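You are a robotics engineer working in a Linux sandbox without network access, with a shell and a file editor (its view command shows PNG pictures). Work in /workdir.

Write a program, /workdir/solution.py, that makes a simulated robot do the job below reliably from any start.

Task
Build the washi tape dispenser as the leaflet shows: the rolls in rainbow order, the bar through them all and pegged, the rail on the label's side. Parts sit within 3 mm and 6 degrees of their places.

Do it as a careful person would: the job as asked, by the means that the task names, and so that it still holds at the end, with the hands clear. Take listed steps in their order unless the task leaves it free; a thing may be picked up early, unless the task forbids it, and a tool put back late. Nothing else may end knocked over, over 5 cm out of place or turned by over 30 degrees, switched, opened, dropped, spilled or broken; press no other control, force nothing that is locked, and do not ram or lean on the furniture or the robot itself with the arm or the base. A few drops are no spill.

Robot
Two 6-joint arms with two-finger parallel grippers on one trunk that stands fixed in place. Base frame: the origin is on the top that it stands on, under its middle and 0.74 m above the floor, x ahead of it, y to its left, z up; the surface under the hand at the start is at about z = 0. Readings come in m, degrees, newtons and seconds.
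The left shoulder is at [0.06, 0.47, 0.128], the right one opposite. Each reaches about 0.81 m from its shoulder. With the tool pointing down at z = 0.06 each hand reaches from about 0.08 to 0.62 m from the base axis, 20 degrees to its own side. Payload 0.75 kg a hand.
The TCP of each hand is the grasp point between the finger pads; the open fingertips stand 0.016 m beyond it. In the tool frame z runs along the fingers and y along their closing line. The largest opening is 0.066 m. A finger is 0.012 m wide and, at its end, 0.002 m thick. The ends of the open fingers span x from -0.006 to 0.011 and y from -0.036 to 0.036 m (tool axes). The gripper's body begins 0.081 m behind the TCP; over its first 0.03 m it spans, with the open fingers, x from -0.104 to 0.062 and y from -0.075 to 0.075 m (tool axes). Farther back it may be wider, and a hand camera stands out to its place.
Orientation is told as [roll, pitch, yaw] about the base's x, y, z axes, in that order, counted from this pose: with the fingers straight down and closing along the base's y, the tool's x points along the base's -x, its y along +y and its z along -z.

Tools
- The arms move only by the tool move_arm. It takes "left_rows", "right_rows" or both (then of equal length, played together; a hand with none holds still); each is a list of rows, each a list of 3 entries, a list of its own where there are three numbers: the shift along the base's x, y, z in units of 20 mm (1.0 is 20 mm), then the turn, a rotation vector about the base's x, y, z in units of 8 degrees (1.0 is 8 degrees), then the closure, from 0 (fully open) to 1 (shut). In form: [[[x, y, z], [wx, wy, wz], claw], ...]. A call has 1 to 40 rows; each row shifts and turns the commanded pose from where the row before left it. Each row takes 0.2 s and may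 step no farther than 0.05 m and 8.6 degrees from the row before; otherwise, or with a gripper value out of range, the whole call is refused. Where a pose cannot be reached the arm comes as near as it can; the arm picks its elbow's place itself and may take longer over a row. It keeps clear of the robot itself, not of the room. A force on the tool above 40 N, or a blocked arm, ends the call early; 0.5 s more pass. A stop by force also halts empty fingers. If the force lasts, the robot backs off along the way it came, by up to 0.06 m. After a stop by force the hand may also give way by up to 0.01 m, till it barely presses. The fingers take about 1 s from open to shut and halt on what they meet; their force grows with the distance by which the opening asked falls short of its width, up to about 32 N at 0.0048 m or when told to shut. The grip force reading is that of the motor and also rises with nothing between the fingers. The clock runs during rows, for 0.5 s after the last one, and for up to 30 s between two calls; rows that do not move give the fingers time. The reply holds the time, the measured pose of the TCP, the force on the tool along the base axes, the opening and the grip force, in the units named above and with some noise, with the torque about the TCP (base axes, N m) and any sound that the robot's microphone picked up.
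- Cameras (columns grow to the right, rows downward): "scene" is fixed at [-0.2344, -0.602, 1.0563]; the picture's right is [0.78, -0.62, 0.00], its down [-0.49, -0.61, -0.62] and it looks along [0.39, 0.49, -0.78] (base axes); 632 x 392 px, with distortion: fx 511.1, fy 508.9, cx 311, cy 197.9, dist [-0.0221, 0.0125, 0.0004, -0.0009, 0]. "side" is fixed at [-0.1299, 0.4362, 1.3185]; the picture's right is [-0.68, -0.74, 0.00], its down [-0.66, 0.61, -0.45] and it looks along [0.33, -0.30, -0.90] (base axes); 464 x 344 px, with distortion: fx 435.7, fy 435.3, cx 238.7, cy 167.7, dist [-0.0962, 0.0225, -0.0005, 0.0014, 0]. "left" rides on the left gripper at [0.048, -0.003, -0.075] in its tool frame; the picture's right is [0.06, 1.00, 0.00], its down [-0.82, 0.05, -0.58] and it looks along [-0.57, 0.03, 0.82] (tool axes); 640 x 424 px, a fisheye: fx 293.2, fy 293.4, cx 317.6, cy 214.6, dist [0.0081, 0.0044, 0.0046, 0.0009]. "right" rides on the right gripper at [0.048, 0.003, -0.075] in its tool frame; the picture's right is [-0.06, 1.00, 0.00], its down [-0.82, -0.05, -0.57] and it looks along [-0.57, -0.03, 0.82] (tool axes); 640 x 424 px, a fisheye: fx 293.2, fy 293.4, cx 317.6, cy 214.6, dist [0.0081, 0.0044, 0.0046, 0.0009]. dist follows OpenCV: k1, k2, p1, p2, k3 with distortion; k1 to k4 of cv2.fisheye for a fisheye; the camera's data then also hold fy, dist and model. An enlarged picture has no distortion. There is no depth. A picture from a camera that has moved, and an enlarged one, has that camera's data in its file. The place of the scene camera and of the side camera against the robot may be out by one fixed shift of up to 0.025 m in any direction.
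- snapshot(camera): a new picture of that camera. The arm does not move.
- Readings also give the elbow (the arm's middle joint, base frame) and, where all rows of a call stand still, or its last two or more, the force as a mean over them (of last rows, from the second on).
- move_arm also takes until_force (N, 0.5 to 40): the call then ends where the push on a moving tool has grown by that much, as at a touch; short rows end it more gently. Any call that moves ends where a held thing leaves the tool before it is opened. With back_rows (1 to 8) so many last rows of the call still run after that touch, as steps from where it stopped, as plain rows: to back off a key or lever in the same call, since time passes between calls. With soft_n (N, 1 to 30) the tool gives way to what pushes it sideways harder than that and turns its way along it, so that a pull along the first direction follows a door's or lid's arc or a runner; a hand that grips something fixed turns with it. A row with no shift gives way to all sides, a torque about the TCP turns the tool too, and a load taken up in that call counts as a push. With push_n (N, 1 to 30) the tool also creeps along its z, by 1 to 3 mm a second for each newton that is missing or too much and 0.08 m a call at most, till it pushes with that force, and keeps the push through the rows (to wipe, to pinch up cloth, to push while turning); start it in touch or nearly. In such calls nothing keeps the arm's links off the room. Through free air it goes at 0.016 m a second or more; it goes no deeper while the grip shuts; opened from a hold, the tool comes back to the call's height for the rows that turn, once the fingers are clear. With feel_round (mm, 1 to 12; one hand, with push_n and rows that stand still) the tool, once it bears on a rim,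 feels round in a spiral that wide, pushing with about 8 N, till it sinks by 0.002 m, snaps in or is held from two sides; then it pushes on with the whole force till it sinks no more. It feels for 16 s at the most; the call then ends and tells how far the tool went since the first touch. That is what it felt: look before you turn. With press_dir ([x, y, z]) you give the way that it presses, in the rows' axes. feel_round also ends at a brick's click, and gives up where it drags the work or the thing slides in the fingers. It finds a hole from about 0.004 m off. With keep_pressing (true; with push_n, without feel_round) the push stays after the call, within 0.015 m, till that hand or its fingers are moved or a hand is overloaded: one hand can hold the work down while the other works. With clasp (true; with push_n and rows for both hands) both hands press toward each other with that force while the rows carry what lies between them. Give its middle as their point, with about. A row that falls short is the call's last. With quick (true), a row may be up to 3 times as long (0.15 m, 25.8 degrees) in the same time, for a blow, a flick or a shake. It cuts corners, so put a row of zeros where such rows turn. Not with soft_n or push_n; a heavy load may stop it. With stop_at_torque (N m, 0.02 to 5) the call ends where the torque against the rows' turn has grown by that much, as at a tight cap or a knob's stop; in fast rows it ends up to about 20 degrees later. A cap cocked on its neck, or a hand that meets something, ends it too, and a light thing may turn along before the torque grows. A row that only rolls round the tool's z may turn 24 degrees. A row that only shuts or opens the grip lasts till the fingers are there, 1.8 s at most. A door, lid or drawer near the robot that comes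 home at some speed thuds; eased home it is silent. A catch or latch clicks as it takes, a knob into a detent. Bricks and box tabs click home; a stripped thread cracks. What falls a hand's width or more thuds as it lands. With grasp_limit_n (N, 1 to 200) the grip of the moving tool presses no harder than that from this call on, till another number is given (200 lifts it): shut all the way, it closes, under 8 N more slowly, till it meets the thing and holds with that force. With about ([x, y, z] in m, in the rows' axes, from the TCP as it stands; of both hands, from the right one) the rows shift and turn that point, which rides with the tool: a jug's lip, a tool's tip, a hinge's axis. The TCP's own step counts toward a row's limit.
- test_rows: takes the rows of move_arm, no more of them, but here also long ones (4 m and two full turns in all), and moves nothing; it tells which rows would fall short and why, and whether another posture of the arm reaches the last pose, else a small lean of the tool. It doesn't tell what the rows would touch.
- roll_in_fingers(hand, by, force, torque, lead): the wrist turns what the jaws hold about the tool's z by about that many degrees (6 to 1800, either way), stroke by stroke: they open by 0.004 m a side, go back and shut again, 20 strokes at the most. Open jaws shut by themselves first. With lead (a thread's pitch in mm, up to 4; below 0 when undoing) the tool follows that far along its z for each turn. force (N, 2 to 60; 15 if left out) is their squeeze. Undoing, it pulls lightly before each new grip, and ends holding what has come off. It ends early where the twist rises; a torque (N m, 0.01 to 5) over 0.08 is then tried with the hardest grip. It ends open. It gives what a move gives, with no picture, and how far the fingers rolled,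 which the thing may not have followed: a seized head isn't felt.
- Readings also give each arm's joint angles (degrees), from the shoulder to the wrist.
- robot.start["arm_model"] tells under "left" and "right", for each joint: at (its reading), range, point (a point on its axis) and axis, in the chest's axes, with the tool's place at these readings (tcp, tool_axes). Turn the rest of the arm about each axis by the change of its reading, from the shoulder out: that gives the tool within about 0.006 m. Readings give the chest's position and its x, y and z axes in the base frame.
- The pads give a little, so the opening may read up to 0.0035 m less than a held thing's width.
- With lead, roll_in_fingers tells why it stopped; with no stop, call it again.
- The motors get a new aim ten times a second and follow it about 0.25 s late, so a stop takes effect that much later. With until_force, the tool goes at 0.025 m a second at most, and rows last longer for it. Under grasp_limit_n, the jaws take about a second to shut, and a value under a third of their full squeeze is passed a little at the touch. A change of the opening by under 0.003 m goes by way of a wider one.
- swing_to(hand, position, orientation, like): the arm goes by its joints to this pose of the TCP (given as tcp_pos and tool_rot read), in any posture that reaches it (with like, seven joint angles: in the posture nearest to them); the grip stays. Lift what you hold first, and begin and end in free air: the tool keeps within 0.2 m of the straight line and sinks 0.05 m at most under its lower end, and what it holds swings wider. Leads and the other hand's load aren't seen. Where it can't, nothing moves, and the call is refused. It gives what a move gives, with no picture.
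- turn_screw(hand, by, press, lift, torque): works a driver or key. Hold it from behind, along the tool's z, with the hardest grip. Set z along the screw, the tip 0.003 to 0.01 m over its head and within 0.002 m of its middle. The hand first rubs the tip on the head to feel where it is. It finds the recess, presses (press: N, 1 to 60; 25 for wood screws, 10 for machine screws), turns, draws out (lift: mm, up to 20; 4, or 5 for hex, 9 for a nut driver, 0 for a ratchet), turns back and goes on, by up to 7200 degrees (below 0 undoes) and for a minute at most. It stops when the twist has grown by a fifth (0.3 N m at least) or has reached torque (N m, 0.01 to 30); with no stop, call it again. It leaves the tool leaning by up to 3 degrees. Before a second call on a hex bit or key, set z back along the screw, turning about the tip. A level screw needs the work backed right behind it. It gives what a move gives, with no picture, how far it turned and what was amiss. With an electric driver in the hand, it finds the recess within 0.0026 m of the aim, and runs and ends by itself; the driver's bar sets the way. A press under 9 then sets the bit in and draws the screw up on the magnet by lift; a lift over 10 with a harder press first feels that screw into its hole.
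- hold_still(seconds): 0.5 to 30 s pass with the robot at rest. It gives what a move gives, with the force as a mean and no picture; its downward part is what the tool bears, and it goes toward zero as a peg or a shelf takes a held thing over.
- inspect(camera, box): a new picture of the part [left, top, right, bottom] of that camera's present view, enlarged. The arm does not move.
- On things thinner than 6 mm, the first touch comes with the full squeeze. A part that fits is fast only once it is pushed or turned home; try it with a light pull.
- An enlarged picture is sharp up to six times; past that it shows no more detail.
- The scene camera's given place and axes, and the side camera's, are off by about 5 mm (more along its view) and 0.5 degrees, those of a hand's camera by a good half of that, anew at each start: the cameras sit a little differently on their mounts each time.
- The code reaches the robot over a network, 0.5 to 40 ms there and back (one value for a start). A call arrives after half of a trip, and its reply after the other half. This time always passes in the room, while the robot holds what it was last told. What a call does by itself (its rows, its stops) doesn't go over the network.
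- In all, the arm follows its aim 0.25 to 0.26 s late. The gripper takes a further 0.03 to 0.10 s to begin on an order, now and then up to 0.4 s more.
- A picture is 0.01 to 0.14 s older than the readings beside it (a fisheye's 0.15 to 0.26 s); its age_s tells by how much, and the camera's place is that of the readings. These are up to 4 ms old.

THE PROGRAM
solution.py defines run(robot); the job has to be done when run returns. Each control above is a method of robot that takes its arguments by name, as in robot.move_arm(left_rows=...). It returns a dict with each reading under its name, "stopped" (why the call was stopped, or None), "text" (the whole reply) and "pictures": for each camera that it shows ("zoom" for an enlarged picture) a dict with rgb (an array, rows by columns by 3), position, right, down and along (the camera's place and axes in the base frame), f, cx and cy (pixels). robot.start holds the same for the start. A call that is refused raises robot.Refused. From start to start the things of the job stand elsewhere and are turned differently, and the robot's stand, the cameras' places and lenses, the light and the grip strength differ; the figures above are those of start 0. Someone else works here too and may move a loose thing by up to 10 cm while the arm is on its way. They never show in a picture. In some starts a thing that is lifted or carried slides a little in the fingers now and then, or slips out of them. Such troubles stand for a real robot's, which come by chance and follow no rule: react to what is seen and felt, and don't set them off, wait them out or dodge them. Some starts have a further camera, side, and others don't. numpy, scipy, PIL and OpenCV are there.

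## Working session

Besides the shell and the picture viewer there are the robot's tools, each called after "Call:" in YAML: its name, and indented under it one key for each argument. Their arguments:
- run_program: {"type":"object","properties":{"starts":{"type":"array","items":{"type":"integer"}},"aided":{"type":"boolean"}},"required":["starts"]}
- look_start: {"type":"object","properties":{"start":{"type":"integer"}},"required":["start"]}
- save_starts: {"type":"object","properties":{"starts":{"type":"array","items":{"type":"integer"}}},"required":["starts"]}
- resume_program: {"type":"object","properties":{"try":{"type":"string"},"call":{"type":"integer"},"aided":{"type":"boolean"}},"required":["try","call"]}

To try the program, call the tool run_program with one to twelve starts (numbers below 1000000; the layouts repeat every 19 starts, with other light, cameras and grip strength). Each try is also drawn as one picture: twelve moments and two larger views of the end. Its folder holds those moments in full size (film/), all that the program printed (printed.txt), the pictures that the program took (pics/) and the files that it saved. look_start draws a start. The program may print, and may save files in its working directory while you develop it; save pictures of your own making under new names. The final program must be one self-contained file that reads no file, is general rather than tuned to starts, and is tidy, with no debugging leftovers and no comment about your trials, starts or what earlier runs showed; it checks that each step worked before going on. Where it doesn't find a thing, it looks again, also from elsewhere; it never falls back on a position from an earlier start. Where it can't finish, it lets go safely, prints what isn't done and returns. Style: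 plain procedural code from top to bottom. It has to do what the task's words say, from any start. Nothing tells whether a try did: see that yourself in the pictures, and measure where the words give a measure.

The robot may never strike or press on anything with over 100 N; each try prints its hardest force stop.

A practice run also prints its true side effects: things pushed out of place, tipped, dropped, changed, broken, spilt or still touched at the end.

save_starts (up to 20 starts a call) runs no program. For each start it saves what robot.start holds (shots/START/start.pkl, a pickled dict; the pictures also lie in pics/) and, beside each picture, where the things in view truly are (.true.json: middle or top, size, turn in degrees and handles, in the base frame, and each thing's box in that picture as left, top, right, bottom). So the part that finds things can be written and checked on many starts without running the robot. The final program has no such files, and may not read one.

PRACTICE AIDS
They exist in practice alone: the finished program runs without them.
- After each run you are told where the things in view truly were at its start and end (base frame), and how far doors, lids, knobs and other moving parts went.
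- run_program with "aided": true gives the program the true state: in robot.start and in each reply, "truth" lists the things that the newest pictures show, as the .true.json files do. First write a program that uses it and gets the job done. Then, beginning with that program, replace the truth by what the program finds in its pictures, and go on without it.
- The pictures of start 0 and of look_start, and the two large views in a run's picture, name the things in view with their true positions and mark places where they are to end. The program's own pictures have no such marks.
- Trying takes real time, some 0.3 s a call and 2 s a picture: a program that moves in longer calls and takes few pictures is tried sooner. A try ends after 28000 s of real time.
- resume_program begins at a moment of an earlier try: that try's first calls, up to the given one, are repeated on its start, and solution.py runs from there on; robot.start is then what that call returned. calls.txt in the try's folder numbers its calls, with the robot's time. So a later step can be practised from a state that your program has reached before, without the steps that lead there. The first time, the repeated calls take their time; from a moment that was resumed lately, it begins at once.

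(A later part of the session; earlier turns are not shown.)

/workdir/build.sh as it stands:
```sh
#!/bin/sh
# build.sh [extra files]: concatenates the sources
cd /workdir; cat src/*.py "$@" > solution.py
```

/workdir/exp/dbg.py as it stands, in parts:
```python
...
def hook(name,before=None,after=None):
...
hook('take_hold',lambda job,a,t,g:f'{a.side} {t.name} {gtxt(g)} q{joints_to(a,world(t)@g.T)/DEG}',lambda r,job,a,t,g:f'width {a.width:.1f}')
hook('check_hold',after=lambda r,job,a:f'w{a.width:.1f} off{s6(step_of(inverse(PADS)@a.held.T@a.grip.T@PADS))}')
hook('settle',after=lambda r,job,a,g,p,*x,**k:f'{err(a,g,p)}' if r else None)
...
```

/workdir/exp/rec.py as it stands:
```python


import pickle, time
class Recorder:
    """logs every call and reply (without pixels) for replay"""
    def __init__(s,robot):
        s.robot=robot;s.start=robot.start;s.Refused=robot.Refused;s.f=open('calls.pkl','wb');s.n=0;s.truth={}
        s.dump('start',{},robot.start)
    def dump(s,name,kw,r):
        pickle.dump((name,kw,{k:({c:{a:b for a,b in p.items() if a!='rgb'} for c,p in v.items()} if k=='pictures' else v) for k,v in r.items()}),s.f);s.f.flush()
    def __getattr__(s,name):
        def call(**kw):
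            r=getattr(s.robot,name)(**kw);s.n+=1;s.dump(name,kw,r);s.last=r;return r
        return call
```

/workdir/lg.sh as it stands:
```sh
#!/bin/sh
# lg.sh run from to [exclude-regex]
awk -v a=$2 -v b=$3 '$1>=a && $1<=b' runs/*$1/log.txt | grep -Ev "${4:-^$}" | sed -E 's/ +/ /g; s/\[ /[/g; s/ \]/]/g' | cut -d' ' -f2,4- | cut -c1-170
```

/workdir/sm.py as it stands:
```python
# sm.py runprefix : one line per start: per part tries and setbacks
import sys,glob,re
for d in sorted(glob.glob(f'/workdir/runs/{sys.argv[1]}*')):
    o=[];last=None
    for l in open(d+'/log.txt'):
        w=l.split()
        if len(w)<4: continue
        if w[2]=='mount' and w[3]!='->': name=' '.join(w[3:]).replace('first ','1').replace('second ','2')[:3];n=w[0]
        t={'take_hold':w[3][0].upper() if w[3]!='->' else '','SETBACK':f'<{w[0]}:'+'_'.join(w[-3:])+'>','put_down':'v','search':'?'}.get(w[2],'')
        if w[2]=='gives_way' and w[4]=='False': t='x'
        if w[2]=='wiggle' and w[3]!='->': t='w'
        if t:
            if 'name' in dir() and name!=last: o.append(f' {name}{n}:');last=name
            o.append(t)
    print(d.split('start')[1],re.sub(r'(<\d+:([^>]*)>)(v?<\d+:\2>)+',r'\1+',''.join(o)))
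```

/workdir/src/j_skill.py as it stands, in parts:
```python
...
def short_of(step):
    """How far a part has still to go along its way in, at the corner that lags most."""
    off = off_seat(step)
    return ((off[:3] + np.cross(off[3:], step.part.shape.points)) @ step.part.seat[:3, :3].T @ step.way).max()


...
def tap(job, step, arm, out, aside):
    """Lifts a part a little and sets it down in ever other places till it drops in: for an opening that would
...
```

```bash
cd /workdir && cat >> exp/dbg.py <<'E'
hook('tap',lambda j,s,*a:'%.1f'%short_of(s),lambda r,j,s,*a:'%.1f'%short_of(s))
E
sed -i "s/hook('check_hold',after=lambda r,job,a:/hook('check_hold',after=lambda r,job,a,v:/" exp/dbg.py; sed -i "s/if w\[2\]=='wiggle' and/if w[2] in('wiggle','tap') and/" sm.py
./py anom.py 025 | cut -c1-250; X='see (base|.* roll|bar|.* cheek|roll holder|parts holder)|slide|settle|wiggle|first_grip'; ./lg.sh 025_start64 895 945 "$X" | cut -c1-140 | head -30; echo; ./lg.sh 025_start71 810 850 "$X" | cut -c1-140 | head -30
```

```text
025_start64 {'bar': ((633, 41), (634, 41), 2)} {'bar': [-1.0, 0.1, 38.0], 'rail': [-0.1, -22.2, 63.0]} []
025_start65 {} {'bar': [-1.0, 0.0, 38.0], 'rail': [0.6, -23.0, 63.0]} [('dispenser base', 13, 0.0)]
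025_start68 {} {'bar': [0.6, -1.3, 38.0], 'rail': [-0.5, -23.1, 63.0]} [('dispenser base', 6, -2.0)]
025_start70 {} {'bar': [-0.9, -0.3, 38.0], 'rail': [-0.3, -22.5, 63.0]} [('dispenser base', 28, -9.0)]
025_start71 {} {'bar': [-1.0, -0.1, 38.0], 'rail': [-0.1, -22.1, 63.0]} [('dispenser base', 3, 0.0)]
025_start72 {} {'bar': [0.9, 0.5, 38.0], 'rail': [-0.3, -22.8, 63.0]} [('dispenser base', 13, 1.0)]
025_start75 {} {'bar': [0.0, 0.0, 38.0], 'rail': [-0.0, -22.0, 63.0]} []
025_start78 {} {'bar': [-0.3, -1.0, 38.0], 'rail': [1.1, -23.1, 63.0]} []
025_start79 {} {'bar': [-0.9, 0.5, 38.0], 'rail': [-1.4, -21.9, 63.0]} [('parts holder', 4, 0.0)]
025_start88 {} {'bar': [0.0, 0.0, 38.0], 'rail': [-0.7, -22.8, 63.0]} [('dispenser base', 37, 25.0)]
025_start92 {} {'bar': [1.4, -0.1, 38.0], 'rail': [0.8, -22.8, 63.0]} [('parts holder', 4, 1.0)]
025_start93 {} {'bar': [0.4, 0.9, 38.0], 'rail': [45.4, 195.2, 16.0]} []
895 see rail r894:s0.89 c0.82 L167 d0.1/1.0
895 see rail l895:s0.93 c0.97 L169 d1.5/1.2
895 watch -> [-1.1 0.8 2.6 0.3 0.1 0.1] 
895 gives_way -> True 2 2.8 [0. -0.6 0.] 
899 see rail r898:s0.88 c0.82 L166 d0.0/0.9
899 see rail l899:s0.94 c0.97 L163 d0.5/0.7
899 watch -> [-1.1 0.9 0.3 0.6 0.1 0.1] 
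899 gives_way -> True -3 0.5 [0. -0.6 0.] 
904 see rail r903:s0.93 c0.98 L251 d0.1/0.1
904 see rail l904:s0.93 c0.99 L238 d0.1/0.2
904 watch -> [-1.1 1. 0.2 -0.1 -0.2 0.7] 
904 mount -> DONE rail [13s]
904 look_over 
910 see first peg r907:s0.94 c0.93 L17 d0.3/0.0 r910:s0.94 c0.93 L19 d0.2/0.0
910 see second peg r907:s0.94 c0.93 L18 d0.5/0.1 r910:s0.89 c0.94 L25 d0.3/0.2
910 see rail r907:s0.94 c0.95 L316 d0.8/0.3 r910:s0.94 c0.99 L319 d1.1/0.7
910 look_over -> 
0 cheek True [0.2 0.5 -0.1 0.4 -0.5 -0.8]
0 cheek True [0.7 -0.7 -0. -0. -0.7 -0.6]
0 roll True [-0.1 -0.6 -0.3 -1. 3.3 0.]
0 roll True [0.1 -0.5 -0.3 -0.8 -0.7 -0.]
0 roll True [0.1 1.1 -0.2 0.4 -0. -0.]
0 roll True [0.1 0.5 -0.3 0.6 -1.6 -0.]
0 roll True [0.1 0.6 0.2 -0.5 -1.1 0.]
0 roll True [0.2 0.4 -0. 0.5 0.6 0.]
0 True [2.2 0.1 0.2 0.8 -0.1 -0.4]
0 peg True [-0.3 -0.3 -0.1 -1.6 -0.1 -0.]
0 peg True [0.3 0.1 -0.2 -0.2 0.1 -0.]
0 True [-0.3 0.4 0.1 -0.6 -0. 0.1] 
910 centre_bar [np.float64(1.9), np.float64(2.5)]

812 see rail r811:s0.92 c0.91 L211 d0.0/0.2
812 see rail l812:s0.92 c0.78 L128 d0.3/0.1
812 watch -> [-0.5 0.3 15.5 -0.2 -0.3 -0.3] 
819 see rail r818:s0.93 c0.93 L211 d0.1/0.2
819 see rail l819:s0.92 c0.77 L142 d0.2/0.1
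819 watch -> [0.5 0.3 2.1 -0. 0.3 0.1] 
819 gives_way -> True 2 2.5 [0. 0. 0.] 
823 see rail r822:s0.92 c0.93 L212 d0.1/0.1
823 see rail l823:s0.92 c0.81 L141 d0.4/0.3
823 watch -> [1.1 0.4 -0.2 -0. 0.1 0.2] 
823 gives_way -> True -3 -0.1 [0. 0. 0.] 
828 see rail r827:s0.94 c0.99 L274 d0.1/0.1
828 see rail l828:s0.94 c0.95 L207 d0.1/0.1
828 watch -> [0.9 0.2 0.1 -0. 0.3 0.3] 
828 mount -> DONE rail [9s]
828 look_over 
834 see first peg r831:- r834:s0.94 c0.94 L19 d1.1/0.2
834 see second peg r831:s0.89 c0.70 L22 d0.2/0.1 r834:s0.92 c0.89 L23 d0.3/0.2
834 see rail r831:s0.94 c0.99 L213 d0.4/0.1 r834:s0.94 c0.98 L318 d0.5/0.2
834 look_over -> 
0 cheek True [-0.4 -0.6 -0.2 0.3 0.5 -0.2]
0 cheek True [-0.3 -0.2 -0.1 -0. 0.4 -0.1]
0 roll True [-0. -0.6 0.6 0.3 -0.2 0.]
0 roll True [0.2 -0.9 0.6 1.1 0.8 0.]
0 roll True [0.1 0.8 -0.3 0.2 0. 0.]
0 roll True [-0.1 1. -0.5 -0.5 -0.7 0.]
0 roll True [0.1 1.2 -0.3 0.2 0.4 -0.]
0 roll True [-0.3 -1. -0.4 -0.1 -0.2 0.]
0 True [1.9 -0.7 0.1 -1. 0.1 0.3]
0 peg True [0.5 0.4 -0.1 0.1 -0. -0.]
```

```bash
cd /workdir && X='see (base|.* roll|bar|.* cheek|roll holder|parts holder|rail)|slide|settle|wiggle|first_grip|^ *[0-9]+ 0 |take_hold ->'; ./lg.sh 025_start78 533 625 "$X|see " | cut -c1-150 | head -30; echo; ./lg.sh 025_start88 785 856 "$X" | cut -c1-140 | head -60;  grep "find.*rail" runs/025_start88/log.txt
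```

```text
533 look_over -> 
533 centre_bar [np.float64(0.9)]
533 centre_bar -> [np.float64(0.9)] 
533 mount second peg
539 grip_values -> [1.4 11.9 18. 7.4 12.5 23.1] 
540 take_hold left second peg pad[3.4 0.9 6.5] z[-1. -0.3 -0.] y[0.3 -1. -0.] q[-44.4 48.9 64.4 9. 51.7 59.2]
561 check_hold -> w11.4 off[0.7 0.1 1.4 -0.3 0.7 0.1] 
561 grip_values -> [1.4 11.8 17.9 7.4 12.5 23.] 
564 check_hold -> w11.4 off[0.5 0.1 1.5 -0.4 0.9 -0.] 
564 take_hold right second peg pad[-0.9 1.5 -10.8] z[0.4 -0.6 0.7] y[-0.9 -0.5 0.] q[40.7 20.2 101.3 61.6 44. -138.4]
578 check_hold -> w3.6 off[0.6 -0. -0.4 0. -2.4 0.1] 
578 grip_values -> [1.4 11.9 18.1 7.4 12.5 23.1] 
582 check_hold -> w3.6 off[0.6 -0. -0.3 0.2 -2.3 0.2] 
582 take_hold left second peg pad[-0.5 0.8 9.9] z[0.1 -0.2 -1.] y[0.9 0.5 -0.] q[-44.4 52.8 63.7 -79. 67.3 -91.3]
597 check_hold -> w11.7 off[0.6 0.1 -0.9 0.4 -1.4 -0.1] 
597 fit_in left pad[0.1 0.1 9.2] z[-0.2 -0. -1.] y[0. -1. 0.] q[-83.8 16.7 107.5 4.8 40.6 -10.4]
600 post_watcher -> [-120.1 -83. 197.1] 
603 watch -> [0.7 -3.6 68.8 -0.2 0.6 -0.] 
606 pass_gate 14
610 watch -> [2.3 -0.9 17.2 0.1 -1.1 -0.] 
614 watch -> [-0.7 -0.3 19.6 -0. -0.6 -0.] 
617 watch -> [-0.8 -0.3 19.8 -0. -0.4 -0.] 

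789 see second peg r788:s0.79 c0.84 L35 d0.1/0.5
789 see second peg l789:s0.88 c0.94 L34 d0.1/0.6
789 watch -> [0.3 -0.1 19.3 -0. -0.1 0.] 
794 see second peg r793:s0.85 c0.82 L35 d0.0/0.5
794 see second peg l794:s0.88 c0.93 L33 d0.1/0.6
794 watch -> [0.3 0.4 14.5 0.1 0.1 0.] 
803 see second peg r802:s0.81 c0.82 L35 d0.1/0.2
803 see second peg l803:s0.89 c0.94 L22 d0.2/0.1
803 watch -> [0.3 0.7 8.8 0.2 0. 0.] 
803 gives_way -> True 9 8.8 [0. 0. 0.] 
807 see second peg r806:s0.82 c0.82 L35 d0.1/0.4
807 see second peg l807:s0.90 c0.96 L17 d0.3/0.2
807 watch -> [0.4 0.7 6.3 0.1 -0.2 0.] 
807 gives_way -> True 6 6.4 [0. 0. 0.] 
812 see second peg r811:s0.87 c0.85 L40 d0.1/0.1
812 see second peg l812:s0.85 c0.89 L34 d0.1/0.7
812 watch -> [0.2 0.3 -0.4 -1.4 0.7 -0.] 
812 mount -> DONE second peg [8s]
812 look_over 
818 see first peg r815:s0.94 c0.95 L15 d0.2/0.0 r818:s0.94 c0.93 L21 d0.5/0.2
818 see second peg r815:s0.82 c0.88 L25 d0.3/0.4 r818:s0.93 c0.92 L27 d0.3/0.1
818 look_over -> 
818 centre_bar [np.float64(1.7), np.float64(2.4)]
819 take_hold right first peg pad[-0.9 0. 9.9] z[0.3 0. -1.] y[0. -1. 0.] q[84.5 18.7 105. -18.4 51.5 -104.7]
822 see first peg r822:s0.93 c0.92 L40 d0.1/0.0
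825 see first peg r825:s0.89 c0.93 L30 d0.2/0.2
835 mount first peg
838 see first peg r838:s0.84 c0.86 L29 d0.7/1.0
841 see first peg r841:s0.92 c0.91 L30 d0.2/0.8
841 mount -> DONE first peg 
841 look_over 
847 see first peg r844:s0.94 c0.95 L19 d0.0/0.1 l847:-
847 see second peg r844:s0.86 c0.87 L24 d0.3/0.2 l847:-
847 look_over -> 
847 centre_bar -> [np.float64(0.3), np.float64(1.4)] [4s]
847 mount rail
847 search rail
853 find -> rail [287.2 -243.6 15.9] z[-0. 0. 1.] 
  29    16 find -> rail [ 288.  -246.6   16. ] z[-0. -0.  1.] 
  74   156   find -> rail NO 
  74   156   find -> rail NO 
 853  1163   find -> rail [ 287.2 -243.6   15.9] z[-0.  0.  1.] 
```

```bash
cd /workdir && ./build.sh exp/rec.py exp/dbg.py; cp -r src src_031
```

```text
(no output)
```

Call:
run_program:
  starts: [76,77,80,81,82,83,85,86,87,107,111,112]
  aided: true

```text
start 76: the program ran to its end; ended at 1205 s after 875 calls; force stops 0; side effects: none; picture: runs/031_start76/film.png
truly, at the start (base frame, m): dispenser base middle [0.404, -0.126, 0.015], turned 51.0 degrees; dotted tape roll middle [0.163, 0.112, 0.029], turned 154.0 degrees; dotted tape roll middle [0.228, 0.247, 0.029], turned 154.0 degrees; dotted tape roll middle [0.119, 0.022, 0.029], turned 154.0 degrees; dotted tape roll middle [0.185, 0.157, 0.029], turned 154.0 degrees; dotted tape roll middle [0.141, 0.067, 0.029], turned 154.0 degrees; dotted tape roll middle [0.206, 0.202, 0.029], turned 154.0 degrees; end cheek middle [0.386, 0.324, 0.035], turned -87.0 degrees; lock peg middle [0.612, 0.285, 0.006], turned -123.0 degrees; end cheek middle [0.389, 0.269, 0.035], turned -87.0 degrees; lock peg middle [0.4, 0.477, 0.006], turned -46.0 degrees; spindle bar middle [0.127, -0.146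, 0.018], turned -94.0 degrees; notched rail middle [0.179, -0.149, 0.016], turned -94.0 degrees; parts holder middle [0.39, 0.249, 0.011], turned -87.0 degrees; roll holder middle [0.173, 0.135, 0.007], turned -116.0 degrees; bar rest middle [0.153, -0.148, 0.007], turned -94.0 degrees
truly, at the end (base frame, m): dispenser base middle [0.382, -0.119, 0.015], turned 61.0 degrees; dotted tape roll middle [0.358, -0.16, 0.033], turned -29.0 degrees; dotted tape roll middle [0.367, -0.144, 0.033], turned 151.0 degrees; dotted tape roll middle [0.378, -0.129, 0.033], turned 151.0 degrees; dotted tape roll middle [0.386, -0.11, 0.033], turned -29.0 degrees; dotted tape roll middle [0.396, -0.095, 0.033], turned 151.0 degrees; dotted tape roll middle [0.406, -0.078, 0.033], turned 151.0 degrees; end cheek middle [0.35, -0.177, 0.037], turned 62.0 degrees; lock peg middle [0.344, -0.19, 0.041], turned -106.0 degrees; end cheek middle [0.414, -0.061, 0.037], turned 62.0 degrees; lock peg middle [0.42, -0.051, 0.041], turned 131.0 degrees; spindle bar middle [0.382, -0.121, 0.038], turned -118.0 degrees; notched rail middle [0.402, -0.129, 0.063], turned -118.0 degrees; parts holder middle [0.39, 0.247, 0.011], turned -88.0 degrees; bar rest middle [0.153, -0.148, 0.007], turned -93.0 degrees; roll holder middle [0.172, 0.135, 0.007], turned -116.0 degrees
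The dispenser is built.

start 77: the program ran to its end; ended at 1074 s after 819 calls; force stops 0; side effects: none; picture: runs/031_start77/film.png
truly, at the start (base frame, m): dispenser base middle [0.303, -0.011, 0.015], turned 89.0 degrees; dotted tape roll middle [0.139, 0.17, 0.029], turned -170.0 degrees; dotted tape roll middle [0.112, 0.318, 0.029], turned -170.0 degrees; dotted tape roll middle [0.156, 0.072, 0.029], turned -170.0 degrees; dotted tape roll middle [0.13, 0.219, 0.029], turned -170.0 degrees; dotted tape roll middle [0.148, 0.121, 0.029], turned -170.0 degrees; dotted tape roll middle [0.121, 0.269, 0.029], turned -170.0 degrees; end cheek middle [0.451, 0.187, 0.035], turned -86.0 degrees; lock peg middle [0.378, -0.046, 0.006], turned 62.0 degrees; end cheek middle [0.454, 0.132, 0.035], turned -86.0 degrees; lock peg middle [0.354, -0.09, 0.006], turned 158.0 degrees; spindle bar middle [0.158, -0.192, 0.018], turned -105.0 degrees; notched rail middle [0.208, -0.205, 0.016], turned -105.0 degrees; parts holder middle [0.456, 0.112, 0.011], turned -86.0 degrees; bar rest middle [0.183, -0.199, 0.007], turned -105.0 degrees; roll holder middle [0.133, 0.195, 0.007], turned -80.0 degrees
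truly, at the end (base frame, m): dispenser base middle [0.304, -0.011, 0.015], turned 89.0 degrees; dotted tape roll middle [0.304, -0.059, 0.033], turned 179.0 degrees; dotted tape roll middle [0.302, -0.04, 0.033], turned -1.0 degrees; dotted tape roll middle [0.303, -0.021, 0.033], turned -1.0 degrees; dotted tape roll middle [0.304, -0.001, 0.033], turned -1.0 degrees; dotted tape roll middle [0.305, 0.017, 0.033], turned 179.0 degrees; dotted tape roll middle [0.306, 0.037, 0.033], turned 179.0 degrees; end cheek middle [0.306, 0.055, 0.037], turned 89.0 degrees; lock peg middle [0.301, -0.089, 0.041], turned 31.0 degrees; end cheek middle [0.303, -0.077, 0.037], turned 89.0 degrees; lock peg middle [0.307, 0.069, 0.041], turned 100.0 degrees; spindle bar middle [0.304, -0.009, 0.038], turned -92.0 degrees; notched rail middle [0.327, -0.011, 0.063], turned -91.0 degrees; bar rest middle [0.183, -0.2, 0.007], turned -105.0 degrees; roll holder middle [0.135, 0.195, 0.007], turned -80.0 degrees
The dispenser is built.

start 80: the program ran to its end; ended at 1074 s after 806 calls; force stops 0; side effects: none; picture: runs/031_start80/film.png
truly, at the start (base frame, m): dispenser base middle [0.313, -0.224, 0.015], turned -164.0 degrees; dotted tape roll middle [0.178, 0.131, 0.029], turned -166.0 degrees; dotted tape roll middle [0.142, 0.277, 0.029], turned -166.0 degrees; dotted tape roll middle [0.203, 0.034, 0.029], turned -166.0 degrees; dotted tape roll middle [0.166, 0.18, 0.029], turned -166.0 degrees; dotted tape roll middle [0.19, 0.083, 0.029], turned -166.0 degrees; dotted tape roll middle [0.154, 0.228, 0.029], turned -166.0 degrees; end cheek middle [0.291, 0.043, 0.035], turned -86.0 degrees; lock peg middle [0.133, 0.013, 0.006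], turned -31.0 degrees; end cheek middle [0.295, -0.012, 0.035], turned -86.0 degrees; lock peg middle [0.152, -0.105, 0.006], turned 71.0 degrees; spindle bar middle [0.213, -0.453, 0.018], turned -58.0 degrees; notched rail middle [0.257, -0.426, 0.016], turned -58.0 degrees; parts holder middle [0.296, -0.031, 0.011], turned -86.0 degrees; roll holder middle [0.171, 0.155, 0.007], turned -76.0 degrees; bar rest middle [0.235, -0.439, 0.007], turned -58.0 degrees
truly, at the end (base frame, m): dispenser base middle [0.315, -0.223, 0.015], turned -164.0 degrees; dotted tape roll middle [0.361, -0.211, 0.033], turned 106.0 degrees; dotted tape roll middle [0.342, -0.216, 0.033], turned 105.0 degrees; dotted tape roll middle [0.324, -0.221, 0.033], turned 106.0 degrees; dotted tape roll middle [0.306, -0.225, 0.033], turned -74.0 degrees; dotted tape roll middle [0.287, -0.23, 0.033], turned 106.0 degrees; dotted tape roll middle [0.268, -0.235, 0.033], turned 106.0 degrees; end cheek middle [0.378, -0.204, 0.037], turned -164.0 degrees; lock peg middle [0.24, -0.245, 0.041], turned -156.0 degrees; end cheek middle [0.251, -0.241, 0.037], turned -164.0 degrees; lock peg middle [0.392, -0.2, 0.041], turned -144.0 degrees; spindle bar middle [0.316, -0.222, 0.038], turned -164.0 degrees; notched rail middle [0.308, -0.201, 0.063], turned 16.0 degrees; bar rest middle [0.234, -0.44, 0.007], turned -58.0 degrees; roll holder middle [0.172, 0.156, 0.007], turned -76.0 degrees
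The dispenser is built.

start 81: the program ran to its end; ended at 1000 s after 769 calls; force stops 0; side effects: none; picture: runs/031_start81/film.png
truly, at the start (base frame, m): dispenser base middle [0.226, 0.023, 0.015], turned -160.0 degrees; dotted tape roll middle [0.189, 0.238, 0.029], turned -179.0 degrees; dotted tape roll middle [0.185, 0.388, 0.029], turned -179.0 degrees; dotted tape roll middle [0.191, 0.138, 0.029], turned -179.0 degrees; dotted tape roll middle [0.188, 0.288, 0.029], turned -179.0 degrees; dotted tape roll middle [0.19, 0.188, 0.029], turned -179.0 degrees; dotted tape roll middle [0.186, 0.338, 0.029], turned -179.0 degrees; end cheek middle [0.391, 0.241, 0.035], turned -81.0 degrees; lock peg middle [0.344, -0.065, 0.006], turned -73.0 degrees; end cheek middle [0.4, 0.187, 0.035], turned -81.0 degrees; lock peg middle [0.288, 0.423, 0.006], turned 41.0 degrees; spindle bar middle [0.106, -0.198, 0.018], turned -116.0 degrees; notched rail middle [0.153, -0.221, 0.016], turned -116.0 degrees; roll holder middle [0.187, 0.263, 0.007], turned -89.0 degrees; parts holder middle [0.403, 0.167, 0.011], turned -81.0 degrees; bar rest middle [0.129, -0.209, 0.007], turned -116.0 degrees
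truly, at the end (base frame, m): dispenser base middle [0.217, 0.029, 0.015], turned -152.0 degrees; dotted tape roll middle [0.259, 0.053, 0.033], turned -62.0 degrees; dotted tape roll middle [0.243, 0.042, 0.033], turned 118.0 degrees; dotted tape roll middle [0.224, 0.034, 0.033], turned -62.0 degrees; dotted tape roll middle [0.208, 0.024, 0.033], turned 118.0 degrees; dotted tape roll middle [0.191, 0.017, 0.033], turned -62.0 degrees; dotted tape roll middle [0.174, 0.008, 0.033], turned -62.0 degrees; end cheek middle [0.158, -0.001, 0.037], turned -152.0 degrees; lock peg middle [0.285, 0.066, 0.041], turned 39.0 degrees; end cheek middle [0.275, 0.06, 0.037], turned -152.0 degrees; lock peg middle [0.146, -0.007, 0.041], turned -140.0 degrees; spindle bar middle [0.215, 0.03, 0.038], turned -152.0 degrees; notched rail middle [0.205, 0.05, 0.063], turned -152.0 degrees; roll holder middle [0.189, 0.264, 0.007], turned -89.0 degrees; bar rest middle [0.129, -0.209, 0.007], turned -116.0 degrees; parts holder middle [0.402, 0.17, 0.011], turned -80.0 degrees
The dispenser is built.

start 82: the program ran to its end; ended at 1199 s after 856 calls; force stops 0; side effects: none; picture: runs/031_start82/film.png
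truly, at the start (base frame, m): dispenser base middle [0.434, -0.052, 0.015], turned -93.0 degrees; dotted tape roll middle [0.234, 0.216, 0.029], turned 176.0 degrees; dotted tape roll middle [0.243, 0.366, 0.029], turned 176.0 degrees; dotted tape roll middle [0.227, 0.116, 0.029], turned 176.0 degrees; dotted tape roll middle [0.237, 0.266, 0.029], turned 176.0 degrees; dotted tape roll middle [0.23, 0.166, 0.029], turned 176.0 degrees; dotted tape roll middle [0.24, 0.316, 0.029], turned 176.0 degrees; end cheek middle [0.399, 0.25, 0.035], turned -83.0 degrees; lock peg middle [0.255, -0.133, 0.006], turned 40.0 degrees; end cheek middle [0.405, 0.195, 0.035], turned -83.0 degrees; lock peg middle [0.161, 0.193, 0.006], turned -39.0 degrees; spindle bar middle [0.226, -0.318, 0.018], turned -114.0 degrees; notched rail middle [0.273, -0.339, 0.016], turned -114.0 degrees; parts holder middle [0.408, 0.175, 0.011], turned -83.0 degrees; roll holder middle [0.234, 0.241, 0.007], turned -94.0 degrees; bar rest middle [0.249, -0.329, 0.007], turned -114.0 degrees
truly, at the end (base frame, m): dispenser base middle [0.434, -0.052, 0.015], turned -92.0 degrees; dotted tape roll middle [0.437, -0.004, 0.033], turned 178.0 degrees; dotted tape roll middle [0.434, -0.023, 0.033], turned 178.0 degrees; dotted tape roll middle [0.436, -0.041, 0.033], turned 178.0 degrees; dotted tape roll middle [0.435, -0.061, 0.033], turned 178.0 degrees; dotted tape roll middle [0.433, -0.081, 0.033], turned 178.0 degrees; dotted tape roll middle [0.434, -0.099, 0.033], turned -2.0 degrees; end cheek middle [0.432, -0.117, 0.037], turned -92.0 degrees; lock peg middle [0.43, -0.129, 0.041], turned -46.0 degrees; end cheek middle [0.437, 0.014, 0.037], turned -92.0 degrees; lock peg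 middle [0.439, 0.028, 0.041], turned -95.0 degrees; spindle bar middle [0.434, -0.051, 0.038], turned 87.0 degrees; notched rail middle [0.412, -0.051, 0.063], turned -92.0 degrees; bar rest middle [0.249, -0.329, 0.007], turned -114.0 degrees; roll holder middle [0.235, 0.241, 0.007], turned -93.0 degrees; parts holder middle [0.408, 0.176, 0.011], turned -83.0 degrees
the second peg is not where it was
The dispenser is built.

start 83: the program ran to its end; ended at 1169 s after 868 calls; force stops 0; side effects: none; picture: runs/031_start83/film.png
truly, at the start (base frame, m): dispenser base middle [0.377, -0.155, 0.015], turned -82.0 degrees; dotted tape roll middle [0.254, 0.253, 0.029], turned 179.0 degrees; dotted tape roll middle [0.257, 0.403, 0.029], turned 179.0 degrees; dotted tape roll middle [0.253, 0.153, 0.029], turned 179.0 degrees; dotted tape roll middle [0.255, 0.303, 0.029], turned 179.0 degrees; dotted tape roll middle [0.254, 0.203, 0.029], turned 179.0 degrees; dotted tape roll middle [0.256, 0.353, 0.029], turned 179.0 degrees; end cheek middle [0.406, 0.283, 0.035], turned -108.0 degrees; lock peg middle [0.169, 0.224, 0.006], turned -116.0 degrees; end cheek middle [0.389, 0.23, 0.035], turned -108.0 degrees; lock peg middle [0.387, 0.419, 0.006], turned -48.0 degrees; spindle bar middle [0.14, -0.249, 0.018], turned -63.0 degrees; notched rail middle [0.187, -0.225, 0.016], turned -63.0 degrees; parts holder middle [0.383, 0.211, 0.011], turned -108.0 degrees; roll holder middle [0.254, 0.278, 0.007], turned -91.0 degrees; leaflet middle [0.6, -0.013, 0.133], turned -79.0 degrees
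truly, at the end (base frame, m): dispenser base middle [0.378, -0.155, 0.015], turned -82.0 degrees; dotted tape roll middle [0.37, -0.107, 0.033], turned -172.0 degrees; dotted tape roll middle [0.374, -0.126, 0.033], turned 8.0 degrees; dotted tape roll middle [0.377, -0.145, 0.033], turned -172.0 degrees; dotted tape roll middle [0.38, -0.164, 0.033], turned -172.0 degrees; dotted tape roll middle [0.382, -0.183, 0.033], turned 9.0 degrees; dotted tape roll middle [0.385, -0.202, 0.033], turned -172.0 degrees; end cheek middle [0.369, -0.089, 0.037], turned -82.0 degrees; lock peg middle [0.369, -0.077, 0.041], turned -73.0 degrees; end cheek middle [0.387, -0.22, 0.037], turned -82.0 degrees; lock peg middle [0.388, -0.233, 0.041], turned -72.0 degrees; spindle bar middle [0.378, -0.155, 0.038], turned 97.0 degrees; notched rail middle [0.356, -0.157, 0.063], turned -82.0 degrees; roll holder middle [0.255, 0.278, 0.007], turned -91.0 degrees; bar rest middle [0.163, -0.238, 0.007], turned -62.0 degrees; parts holder middle [0.383, 0.212, 0.011], turned -108.0 degrees
the second peg is not where it was
The dispenser is built.

start 85: the program ran to its end; ended at 1048 s after 776 calls; force stops 0; side effects: none; picture: runs/031_start85/film.png
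truly, at the start (base frame, m): dispenser base middle [0.432, -0.29, 0.015], turned -106.0 degrees; dotted tape roll middle [0.246, 0.064, 0.029], turned 179.0 degrees; dotted tape roll middle [0.249, 0.214, 0.029], turned 179.0 degrees; dotted tape roll middle [0.244, -0.036, 0.029], turned 179.0 degrees; dotted tape roll middle [0.247, 0.114, 0.029], turned 179.0 degrees; dotted tape roll middle [0.245, 0.014, 0.029], turned 179.0 degrees; dotted tape roll middle [0.248, 0.164, 0.029], turned 179.0 degrees; end cheek middle [0.356, 0.177, 0.035], turned -95.0 degrees; lock peg middle [0.113, 0.003, 0.006], turned 98.0 degrees; end cheek middle [0.351, 0.122, 0.035], turned -95.0 degrees; lock peg middle [0.318, -0.237, 0.006], turned -156.0 degrees; spindle bar middle [0.171, -0.261, 0.018], turned -115.0 degrees; notched rail middle [0.218, -0.283, 0.016], turned -115.0 degrees; roll holder middle [0.246, 0.089, 0.007], turned -91.0 degrees; parts holder middle [0.35, 0.102, 0.011], turned -95.0 degrees; bar rest middle [0.195, -0.272, 0.007], turned -115.0 degrees
truly, at the end (base frame, m): dispenser base middle [0.436, -0.289, 0.015], turned -105.0 degrees; dotted tape roll middle [0.449, -0.243, 0.033], turned 165.0 degrees; dotted tape roll middle [0.444, -0.261, 0.033], turned -15.0 degrees; dotted tape roll middle [0.439, -0.279, 0.033], turned -15.0 degrees; dotted tape roll middle [0.434, -0.298, 0.033], turned -15.0 degrees; dotted tape roll middle [0.429, -0.316, 0.033], turned -15.0 degrees; dotted tape roll middle [0.423, -0.335, 0.033], turned -15.0 degrees; end cheek middle [0.419, -0.352, 0.037], turned -105.0 degrees; lock peg middle [0.415, -0.366, 0.041], turned 83.0 degrees; end cheek middle [0.453, -0.225, 0.037], turned -105.0 degrees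; lock peg middle [0.455, -0.212, 0.041], turned 1.0 degrees; spindle bar middle [0.436, -0.289, 0.038], turned -104.0 degrees; notched rail middle [0.414, -0.282, 0.063], turned -104.0 degrees; bar rest middle [0.195, -0.272, 0.007], turned -115.0 degrees; parts holder middle [0.35, 0.102, 0.011], turned -95.0 degrees; roll holder middle [0.246, 0.089, 0.007], turned -91.0 degrees
The dispenser is built.

start 86: the program ran to its end; ended at 946 s after 721 calls; force stops 0; side effects: none; picture: runs/031_start86/film.png
truly, at the start (base frame, m): dispenser base middle [0.126, -0.153, 0.015], turned 109.0 degrees; dotted tape roll middle [0.218, 0.157, 0.029], turned 170.0 degrees; dotted tape roll middle [0.245, 0.305, 0.029], turned 170.0 degrees; dotted tape roll middle [0.201, 0.058, 0.029], turned 170.0 degrees; dotted tape roll middle [0.227, 0.206, 0.029], turned 170.0 degrees; dotted tape roll middle [0.21, 0.108, 0.029], turned 170.0 degrees; dotted tape roll middle [0.236, 0.255, 0.029], turned 170.0 degrees; end cheek middle [0.405, 0.253, 0.035], turned -90.0 degrees; lock peg middle [0.389, -0.052, 0.006], turned -142.0 degrees; end cheek middle [0.404, 0.198, 0.035], turned -90.0 degrees; lock peg middle [0.515, 0.178, 0.006], turned 173.0 degrees; spindle bar middle [0.261, -0.282, 0.018], turned -122.0 degrees; notched rail middle [0.305, -0.309, 0.016], turned -122.0 degrees; parts holder middle [0.404, 0.178, 0.011], turned -90.0 degrees; roll holder middle [0.222, 0.182, 0.007], turned -100.0 degrees; leaflet middle [0.539, -0.211, 0.133], turned -98.0 degrees
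truly, at the end (base frame, m): dispenser base middle [0.126, -0.153, 0.015], turned 109.0 degrees; dotted tape roll middle [0.141, -0.199, 0.033], turned 19.0 degrees; dotted tape roll middle [0.137, -0.18, 0.033], turned -161.0 degrees; dotted tape roll middle [0.13, -0.162, 0.033], turned -161.0 degrees; dotted tape roll middle [0.124, -0.144, 0.033], turned -161.0 degrees; dotted tape roll middle [0.118, -0.126, 0.033], turned -161.0 degrees; dotted tape roll middle [0.111, -0.107, 0.033], turned 19.0 degrees; end cheek middle [0.104, -0.091, 0.037], turned 109.0 degrees; lock peg middle [0.152, -0.228, 0.041], turned 134.0 degrees; end cheek middle [0.148, -0.215, 0.037], turned 109.0 degrees; lock peg middle [0.1, -0.078, 0.041], turned 121.0 degrees; spindle bar middle [0.126, -0.153, 0.038], turned 109.0 degrees; notched rail middle [0.147, -0.146, 0.063], turned 109.0 degrees; bar rest middle [0.283, -0.295, 0.007], turned -122.0 degrees; roll holder middle [0.223, 0.182, 0.007], turned -100.0 degrees; parts holder middle [0.404, 0.178, 0.011], turned -90.0 degrees
The dispenser is built.

start 87: the program ran to its end; ended at 1251 s after 928 calls; force stops 0; side effects: none; picture: runs/031_start87/film.png
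truly, at the start (base frame, m): dispenser base middle [0.418, -0.257, 0.015], turned -69.0 degrees; dotted tape roll middle [0.154, 0.188, 0.029], turned 165.0 degrees; dotted tape roll middle [0.192, 0.333, 0.029], turned 165.0 degrees; dotted tape roll middle [0.129, 0.091, 0.029], turned 165.0 degrees; dotted tape roll middle [0.167, 0.236, 0.029], turned 165.0 degrees; dotted tape roll middle [0.142, 0.139, 0.029], turned 165.0 degrees; dotted tape roll middle [0.18, 0.285, 0.029], turned 165.0 degrees; end cheek middle [0.359, 0.368, 0.035], turned -89.0 degrees; lock peg middle [0.438, 0.004, 0.006], turned -115.0 degrees; end cheek middle [0.361, 0.313, 0.035], turned -89.0 degrees; lock peg middle [0.425, 0.117, 0.006], turned 175.0 degrees; spindle bar middle [0.149, -0.175, 0.018], turned -85.0 degrees; notched rail middle [0.201, -0.171, 0.016], turned -85.0 degrees; parts holder middle [0.361, 0.293, 0.011], turned -89.0 degrees; bar rest middle [0.175, -0.173, 0.007], turned -85.0 degrees; roll holder middle [0.16, 0.212, 0.007], turned -105.0 degrees
truly, at the end (base frame, m): dispenser base middle [0.42, -0.255, 0.015], turned -70.0 degrees; dotted tape roll middle [0.403, -0.21, 0.033], turned -160.0 degrees; dotted tape roll middle [0.409, -0.228, 0.033], turned 21.0 degrees; dotted tape roll middle [0.417, -0.246, 0.033], turned -159.0 degrees; dotted tape roll middle [0.424, -0.264, 0.033], turned -158.0 degrees; dotted tape roll middle [0.429, -0.283, 0.033], turned 20.0 degrees; dotted tape roll middle [0.435, -0.301, 0.033], turned 19.0 degrees; end cheek middle [0.397, -0.193, 0.037], turned -70.0 degrees; lock peg middle [0.391, -0.181, 0.041], turned -59.0 degrees; end cheek middle [0.442, -0.317, 0.037], turned -70.0 degrees; lock peg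 middle [0.447, -0.33, 0.041], turned -58.0 degrees; spindle bar middle [0.419, -0.255, 0.038], turned -70.0 degrees; notched rail middle [0.398, -0.262, 0.063], turned 110.0 degrees; parts holder middle [0.361, 0.294, 0.011], turned -89.0 degrees; roll holder middle [0.161, 0.212, 0.007], turned -105.0 degrees; bar rest middle [0.175, -0.173, 0.007], turned -85.0 degrees
The dispenser is built.

start 107: the program ran to its end; ended at 1073 s after 794 calls; force stops 0; side effects: none; picture: runs/031_start107/film.png
truly, at the start (base frame, m): dispenser base middle [0.23, -0.048, 0.015], turned -8.0 degrees; dotted tape roll middle [0.225, 0.16, 0.029], turned -178.0 degrees; dotted tape roll middle [0.22, 0.31, 0.029], turned -178.0 degrees; dotted tape roll middle [0.228, 0.06, 0.029], turned -178.0 degrees; dotted tape roll middle [0.223, 0.21, 0.029], turned -178.0 degrees; dotted tape roll middle [0.227, 0.11, 0.029], turned -178.0 degrees; dotted tape roll middle [0.222, 0.26, 0.029], turned -178.0 degrees; end cheek middle [0.483, 0.204, 0.035], turned -94.0 degrees; lock peg middle [0.397, 0.187, 0.006], turned 4.0 degrees; end cheek middle [0.479, 0.149, 0.035], turned -94.0 degrees; lock peg middle [0.331, -0.317, 0.006], turned 94.0 degrees; spindle bar middle [0.237, -0.253, 0.018], turned -81.0 degrees; notched rail middle [0.288, -0.245, 0.016], turned -81.0 degrees; roll holder middle [0.223, 0.185, 0.007], turned -88.0 degrees; leaflet middle [0.525, -0.235, 0.133], turned -91.0 degrees; parts holder middle [0.478, 0.129, 0.011], turned -94.0 degrees
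truly, at the end (base frame, m): dispenser base middle [0.227, -0.085, 0.015], turned 17.0 degrees; dotted tape roll middle [0.181, -0.098, 0.033], turned -73.0 degrees; dotted tape roll middle [0.2, -0.094, 0.033], turned -73.0 degrees; dotted tape roll middle [0.218, -0.087, 0.033], turned -73.0 degrees; dotted tape roll middle [0.237, -0.081, 0.033], turned -73.0 degrees; dotted tape roll middle [0.254, -0.076, 0.033], turned -73.0 degrees; dotted tape roll middle [0.273, -0.072, 0.033], turned -73.0 degrees; end cheek middle [0.29, -0.066, 0.037], turned 17.0 degrees; lock peg middle [0.303, -0.062, 0.041], turned 30.0 degrees; end cheek middle [0.164, -0.104, 0.037], turned 17.0 degrees; lock peg middle [0.152, -0.109, 0.041], turned 164.0 degrees; spindle bar middle [0.228, -0.085, 0.038], turned -162.0 degrees; notched rail middle [0.234, -0.106, 0.063], turned 17.0 degrees; bar rest middle [0.261, -0.25, 0.007], turned -81.0 degrees; roll holder middle [0.224, 0.184, 0.007], turned -88.0 degrees; leaflet middle [0.525, -0.235, 0.133], turned -91.0 degrees
The dispenser is built.

start 111: the program ran to its end; ended at 1044 s after 795 calls; force stops 0; side effects: none; picture: runs/031_start111/film.png
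truly, at the start (base frame, m): dispenser base middle [0.176, 0.01, 0.015], turned 50.0 degrees; dotted tape roll middle [0.235, 0.252, 0.029], turned 28.0 degrees; dotted tape roll middle [0.203, 0.338, 0.03], turned -152.0 degrees; dotted tape roll middle [0.279, 0.159, 0.029], turned 24.0 degrees; dotted tape roll middle [0.222, 0.276, 0.022], turned 97.0 degrees; dotted tape roll middle [0.268, 0.186, 0.022], turned 79.0 degrees; dotted tape roll middle [0.205, 0.312, 0.027], turned 74.0 degrees; end cheek middle [0.408, 0.251, 0.035], turned -120.0 degrees; lock peg middle [0.244, -0.115, 0.014], turned 37.0 degrees; end cheek middle [0.38, 0.204, 0.035], turned -120.0 degrees; lock peg middle [0.3, -0.094, 0.014], turned -8.0 degrees; spindle bar middle [0.088, -0.19, 0.018], turned -119.0 degrees; notched rail middle [0.134, -0.215, 0.016], turned -119.0 degrees; leaflet middle [0.596, -0.092, 0.133], turned -86.0 degrees; parts holder middle [0.371, 0.186, 0.011], turned -120.0 degrees; roll holder middle [0.223, 0.277, 0.007], turned -65.0 degrees
truly, at the end (base frame, m): dispenser base middle [0.176, 0.01, 0.015], turned 50.0 degrees; dotted tape roll middle [0.144, -0.026, 0.033], turned 140.0 degrees; dotted tape roll middle [0.158, -0.013, 0.033], turned -40.0 degrees; dotted tape roll middle [0.169, 0.003, 0.033], turned 140.0 degrees; dotted tape roll middle [0.181, 0.018, 0.033], turned 141.0 degrees; dotted tape roll middle [0.193, 0.032, 0.033], turned 140.0 degrees; dotted tape roll middle [0.207, 0.046, 0.033], turned -40.0 degrees; end cheek middle [0.134, -0.041, 0.037], turned 50.0 degrees; lock peg middle [0.226, 0.073, 0.041], turned 9.0 degrees; end cheek middle [0.218, 0.061, 0.037], turned 51.0 degrees; lock peg middle [0.127, -0.05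, 0.041], turned 156.0 degrees; spindle bar middle [0.176, 0.011, 0.038], turned -129.0 degrees; notched rail middle [0.193, -0.003, 0.063], turned -130.0 degrees; roll holder middle [0.223, 0.278, 0.007], turned -65.0 degrees; parts holder middle [0.371, 0.186, 0.011], turned -120.0 degrees; bar rest middle [0.111, -0.202, 0.007], turned -119.0 degrees
the violet roll is not where it was
The dispenser is built.

start 112: the program ran to its end; ended at 1023 s after 803 calls; force stops 0; side effects: none; picture: runs/031_start112/film.png
truly, at the start (base frame, m): dispenser base middle [0.188, -0.088, 0.015], turned -158.0 degrees; dotted tape roll middle [0.281, 0.199, 0.029], turned 158.0 degrees; dotted tape roll middle [0.338, 0.338, 0.029], turned 158.0 degrees; dotted tape roll middle [0.243, 0.107, 0.029], turned 158.0 degrees; dotted tape roll middle [0.3, 0.245, 0.029], turned 158.0 degrees; dotted tape roll middle [0.262, 0.153, 0.029], turned 158.0 degrees; dotted tape roll middle [0.319, 0.292, 0.029], turned 158.0 degrees; end cheek middle [0.517, 0.263, 0.035], turned -121.0 degrees; lock peg middle [0.038, 0.253, 0.006], turned 47.0 degrees; end cheek middle [0.489, 0.216, 0.035], turned -121.0 degrees; lock peg middle [0.269, 0.01, 0.006], turned 47.0 degrees; spindle bar middle [0.171, -0.266, 0.018], turned -109.0 degrees; notched rail middle [0.22, -0.284, 0.016], turned -109.0 degrees; roll holder middle [0.29, 0.223, 0.007], turned -112.0 degrees; parts holder middle [0.479, 0.199, 0.011], turned -121.0 degrees; bar rest middle [0.196, -0.275, 0.007], turned -109.0 degrees
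truly, at the end (base frame, m): dispenser base middle [0.188, -0.088, 0.015], turned -158.0 degrees; dotted tape roll middle [0.232, -0.071, 0.033], turned 112.0 degrees; dotted tape roll middle [0.214, -0.076, 0.033], turned -68.0 degrees; dotted tape roll middle [0.197, -0.085, 0.033], turned 113.0 degrees; dotted tape roll middle [0.178, -0.091, 0.033], turned -67.0 degrees; dotted tape roll middle [0.16, -0.098, 0.033], turned -68.0 degrees; dotted tape roll middle [0.142, -0.106, 0.033], turned 113.0 degrees; end cheek middle [0.126, -0.113, 0.037], turned -158.0 degrees; lock peg middle [0.114, -0.118, 0.041], turned -147.0 degrees; end cheek middle [0.249, -0.063, 0.037], turned -158.0 degrees; lock peg middle [0.259, -0.058, 0.041], turned 34.0 degrees; spindle bar middle [0.186, -0.088, 0.038], turned 22.0 degrees; notched rail middle [0.18, -0.067, 0.063], turned -158.0 degrees; bar rest middle [0.195, -0.275, 0.007], turned -109.0 degrees; roll holder middle [0.291, 0.222, 0.007], turned -112.0 degrees; parts holder middle [0.479, 0.199, 0.011], turned -121.0 degrees
The dispenser is built.
```

```bash
cd /workdir && ls && ./py sm.py 031 | cut -c1-220 | head -60
```

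```text
alltruth.py
anom.py
build.sh
calib.py
data.py
dev.py
e1.py
e2.py
e3.py
ed.py
exp
hist.py
jfit.py
jfit2.py
jfit3.py
jfit4.py
jfit5.py
jfit6.py
jq.py
lg.sh
lint.py
mkres.py
mont.py
old
p.py
pics
plot.py
pushes.py
py
rel.py
runs
shots
sm.py
solution.py
src
src_016
src_017
src_018
src_022
src_024
src_025
src_031
start0
t1.py
t2.py
t3.py
t4.py
t5.py
t6.py
t7.py
t_bar.py
t_cmp.py
t_drag.py
t_f2.py
t_fd.py
t_fing.py
t_fing2.py
t_lab.py
t_lp.py
t_mv.py
t_nw.py
t_peg.py
t_pk.py
t_plan.py
t_pt.py
t_pw.py
t_rl.py
t_rl2.py
t_rr.py
t_seat.py
t_short.py
t_str.py
t_sur.py
t_sw.py
tr.py
v
vw.py
zm.py
107 R 1ch51:LR 2ch122:Lw red172:R ora217:L yel261:R gre308:LR blu368:R vio413:L bar463:R 1pe548:RLR 2pe647:LR rai735:Rw
111  1ch35:L 2ch90:L red138:L ora182:LR yel242:L gre286:LR blu351:LR vio415:<421:where_it_was>?L bar479:L 1pe576:R 2pe650:L rai729:R
112  1ch35:L 2ch94:L red147:LR ora206:L yel250:R gre295:L blu338:L vio383:L bar441:R 1pe522:LRx 2pe635:LR rai741:Rw
76  rai741:RR 1ch67:LR 2ch135:L red187:R ora230:LR yel293:R gre334:LR blu396:R vio433:LR bar508:R 1pe592:Lv?LR 2pe705:LRL rai811:Rw
77  1ch35:LR 2ch107:L red171:L ora214:L yel255:L gre295:L blu334:L vio376:L bar429:L 1pe517:RLR 2pe628:Rv?RL rai749:Rw
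80  1ch35:R 2ch85:R red137:R ora179:LR yel239:R gre288:R blu332:R vio378:LR bar442:R 1pe528:LRLR 2pe662:LR rai751:Rw
81  rai751:LLL 1ch81:L 2ch134:L red185:L ora228:L yel270:L gre309:L blu344:L vio381:L bar427:L 1pe507:RLL 2pe624:LR rai710:Rw
82  rai710:? 1ch60:L 2ch104:LR red172:LR ora231:LR yel291:R gre328:L blu370:LR vio426:Lw bar483:RLL 1pe617:LL 2pe715:<728:where_it_was>?R rai801:R
83  1ch35:L 2ch94:Lv?R red172:LR ora228:LR yel281:R gre326:LR blu378:LR vio442:LR bar519:R 1pe604:L 2pe674:<686:where_it_was>?LR rai784:Rww
85  1ch35:LR 2ch105:LR red172:R ora220:LR yel274:R gre309:R blu354:R vio390:R bar438:LRw 1pe540:RLR 2pe638:R rai703:Rww
86  1ch35:LR 2ch107:Lw red153:L ora192:LR yel252:R gre295:L blu330:L vio367:LR bar426:R 1pe511:R 2pe577:LR rai662:R
87  1ch35:LR 2ch104:LR red174:LR ora235:LR yel297:R gre340:LR blu399:R vio449:LR bar520:RwwxR 1pe669:R 2pe738:LRR rai862:Rw
```

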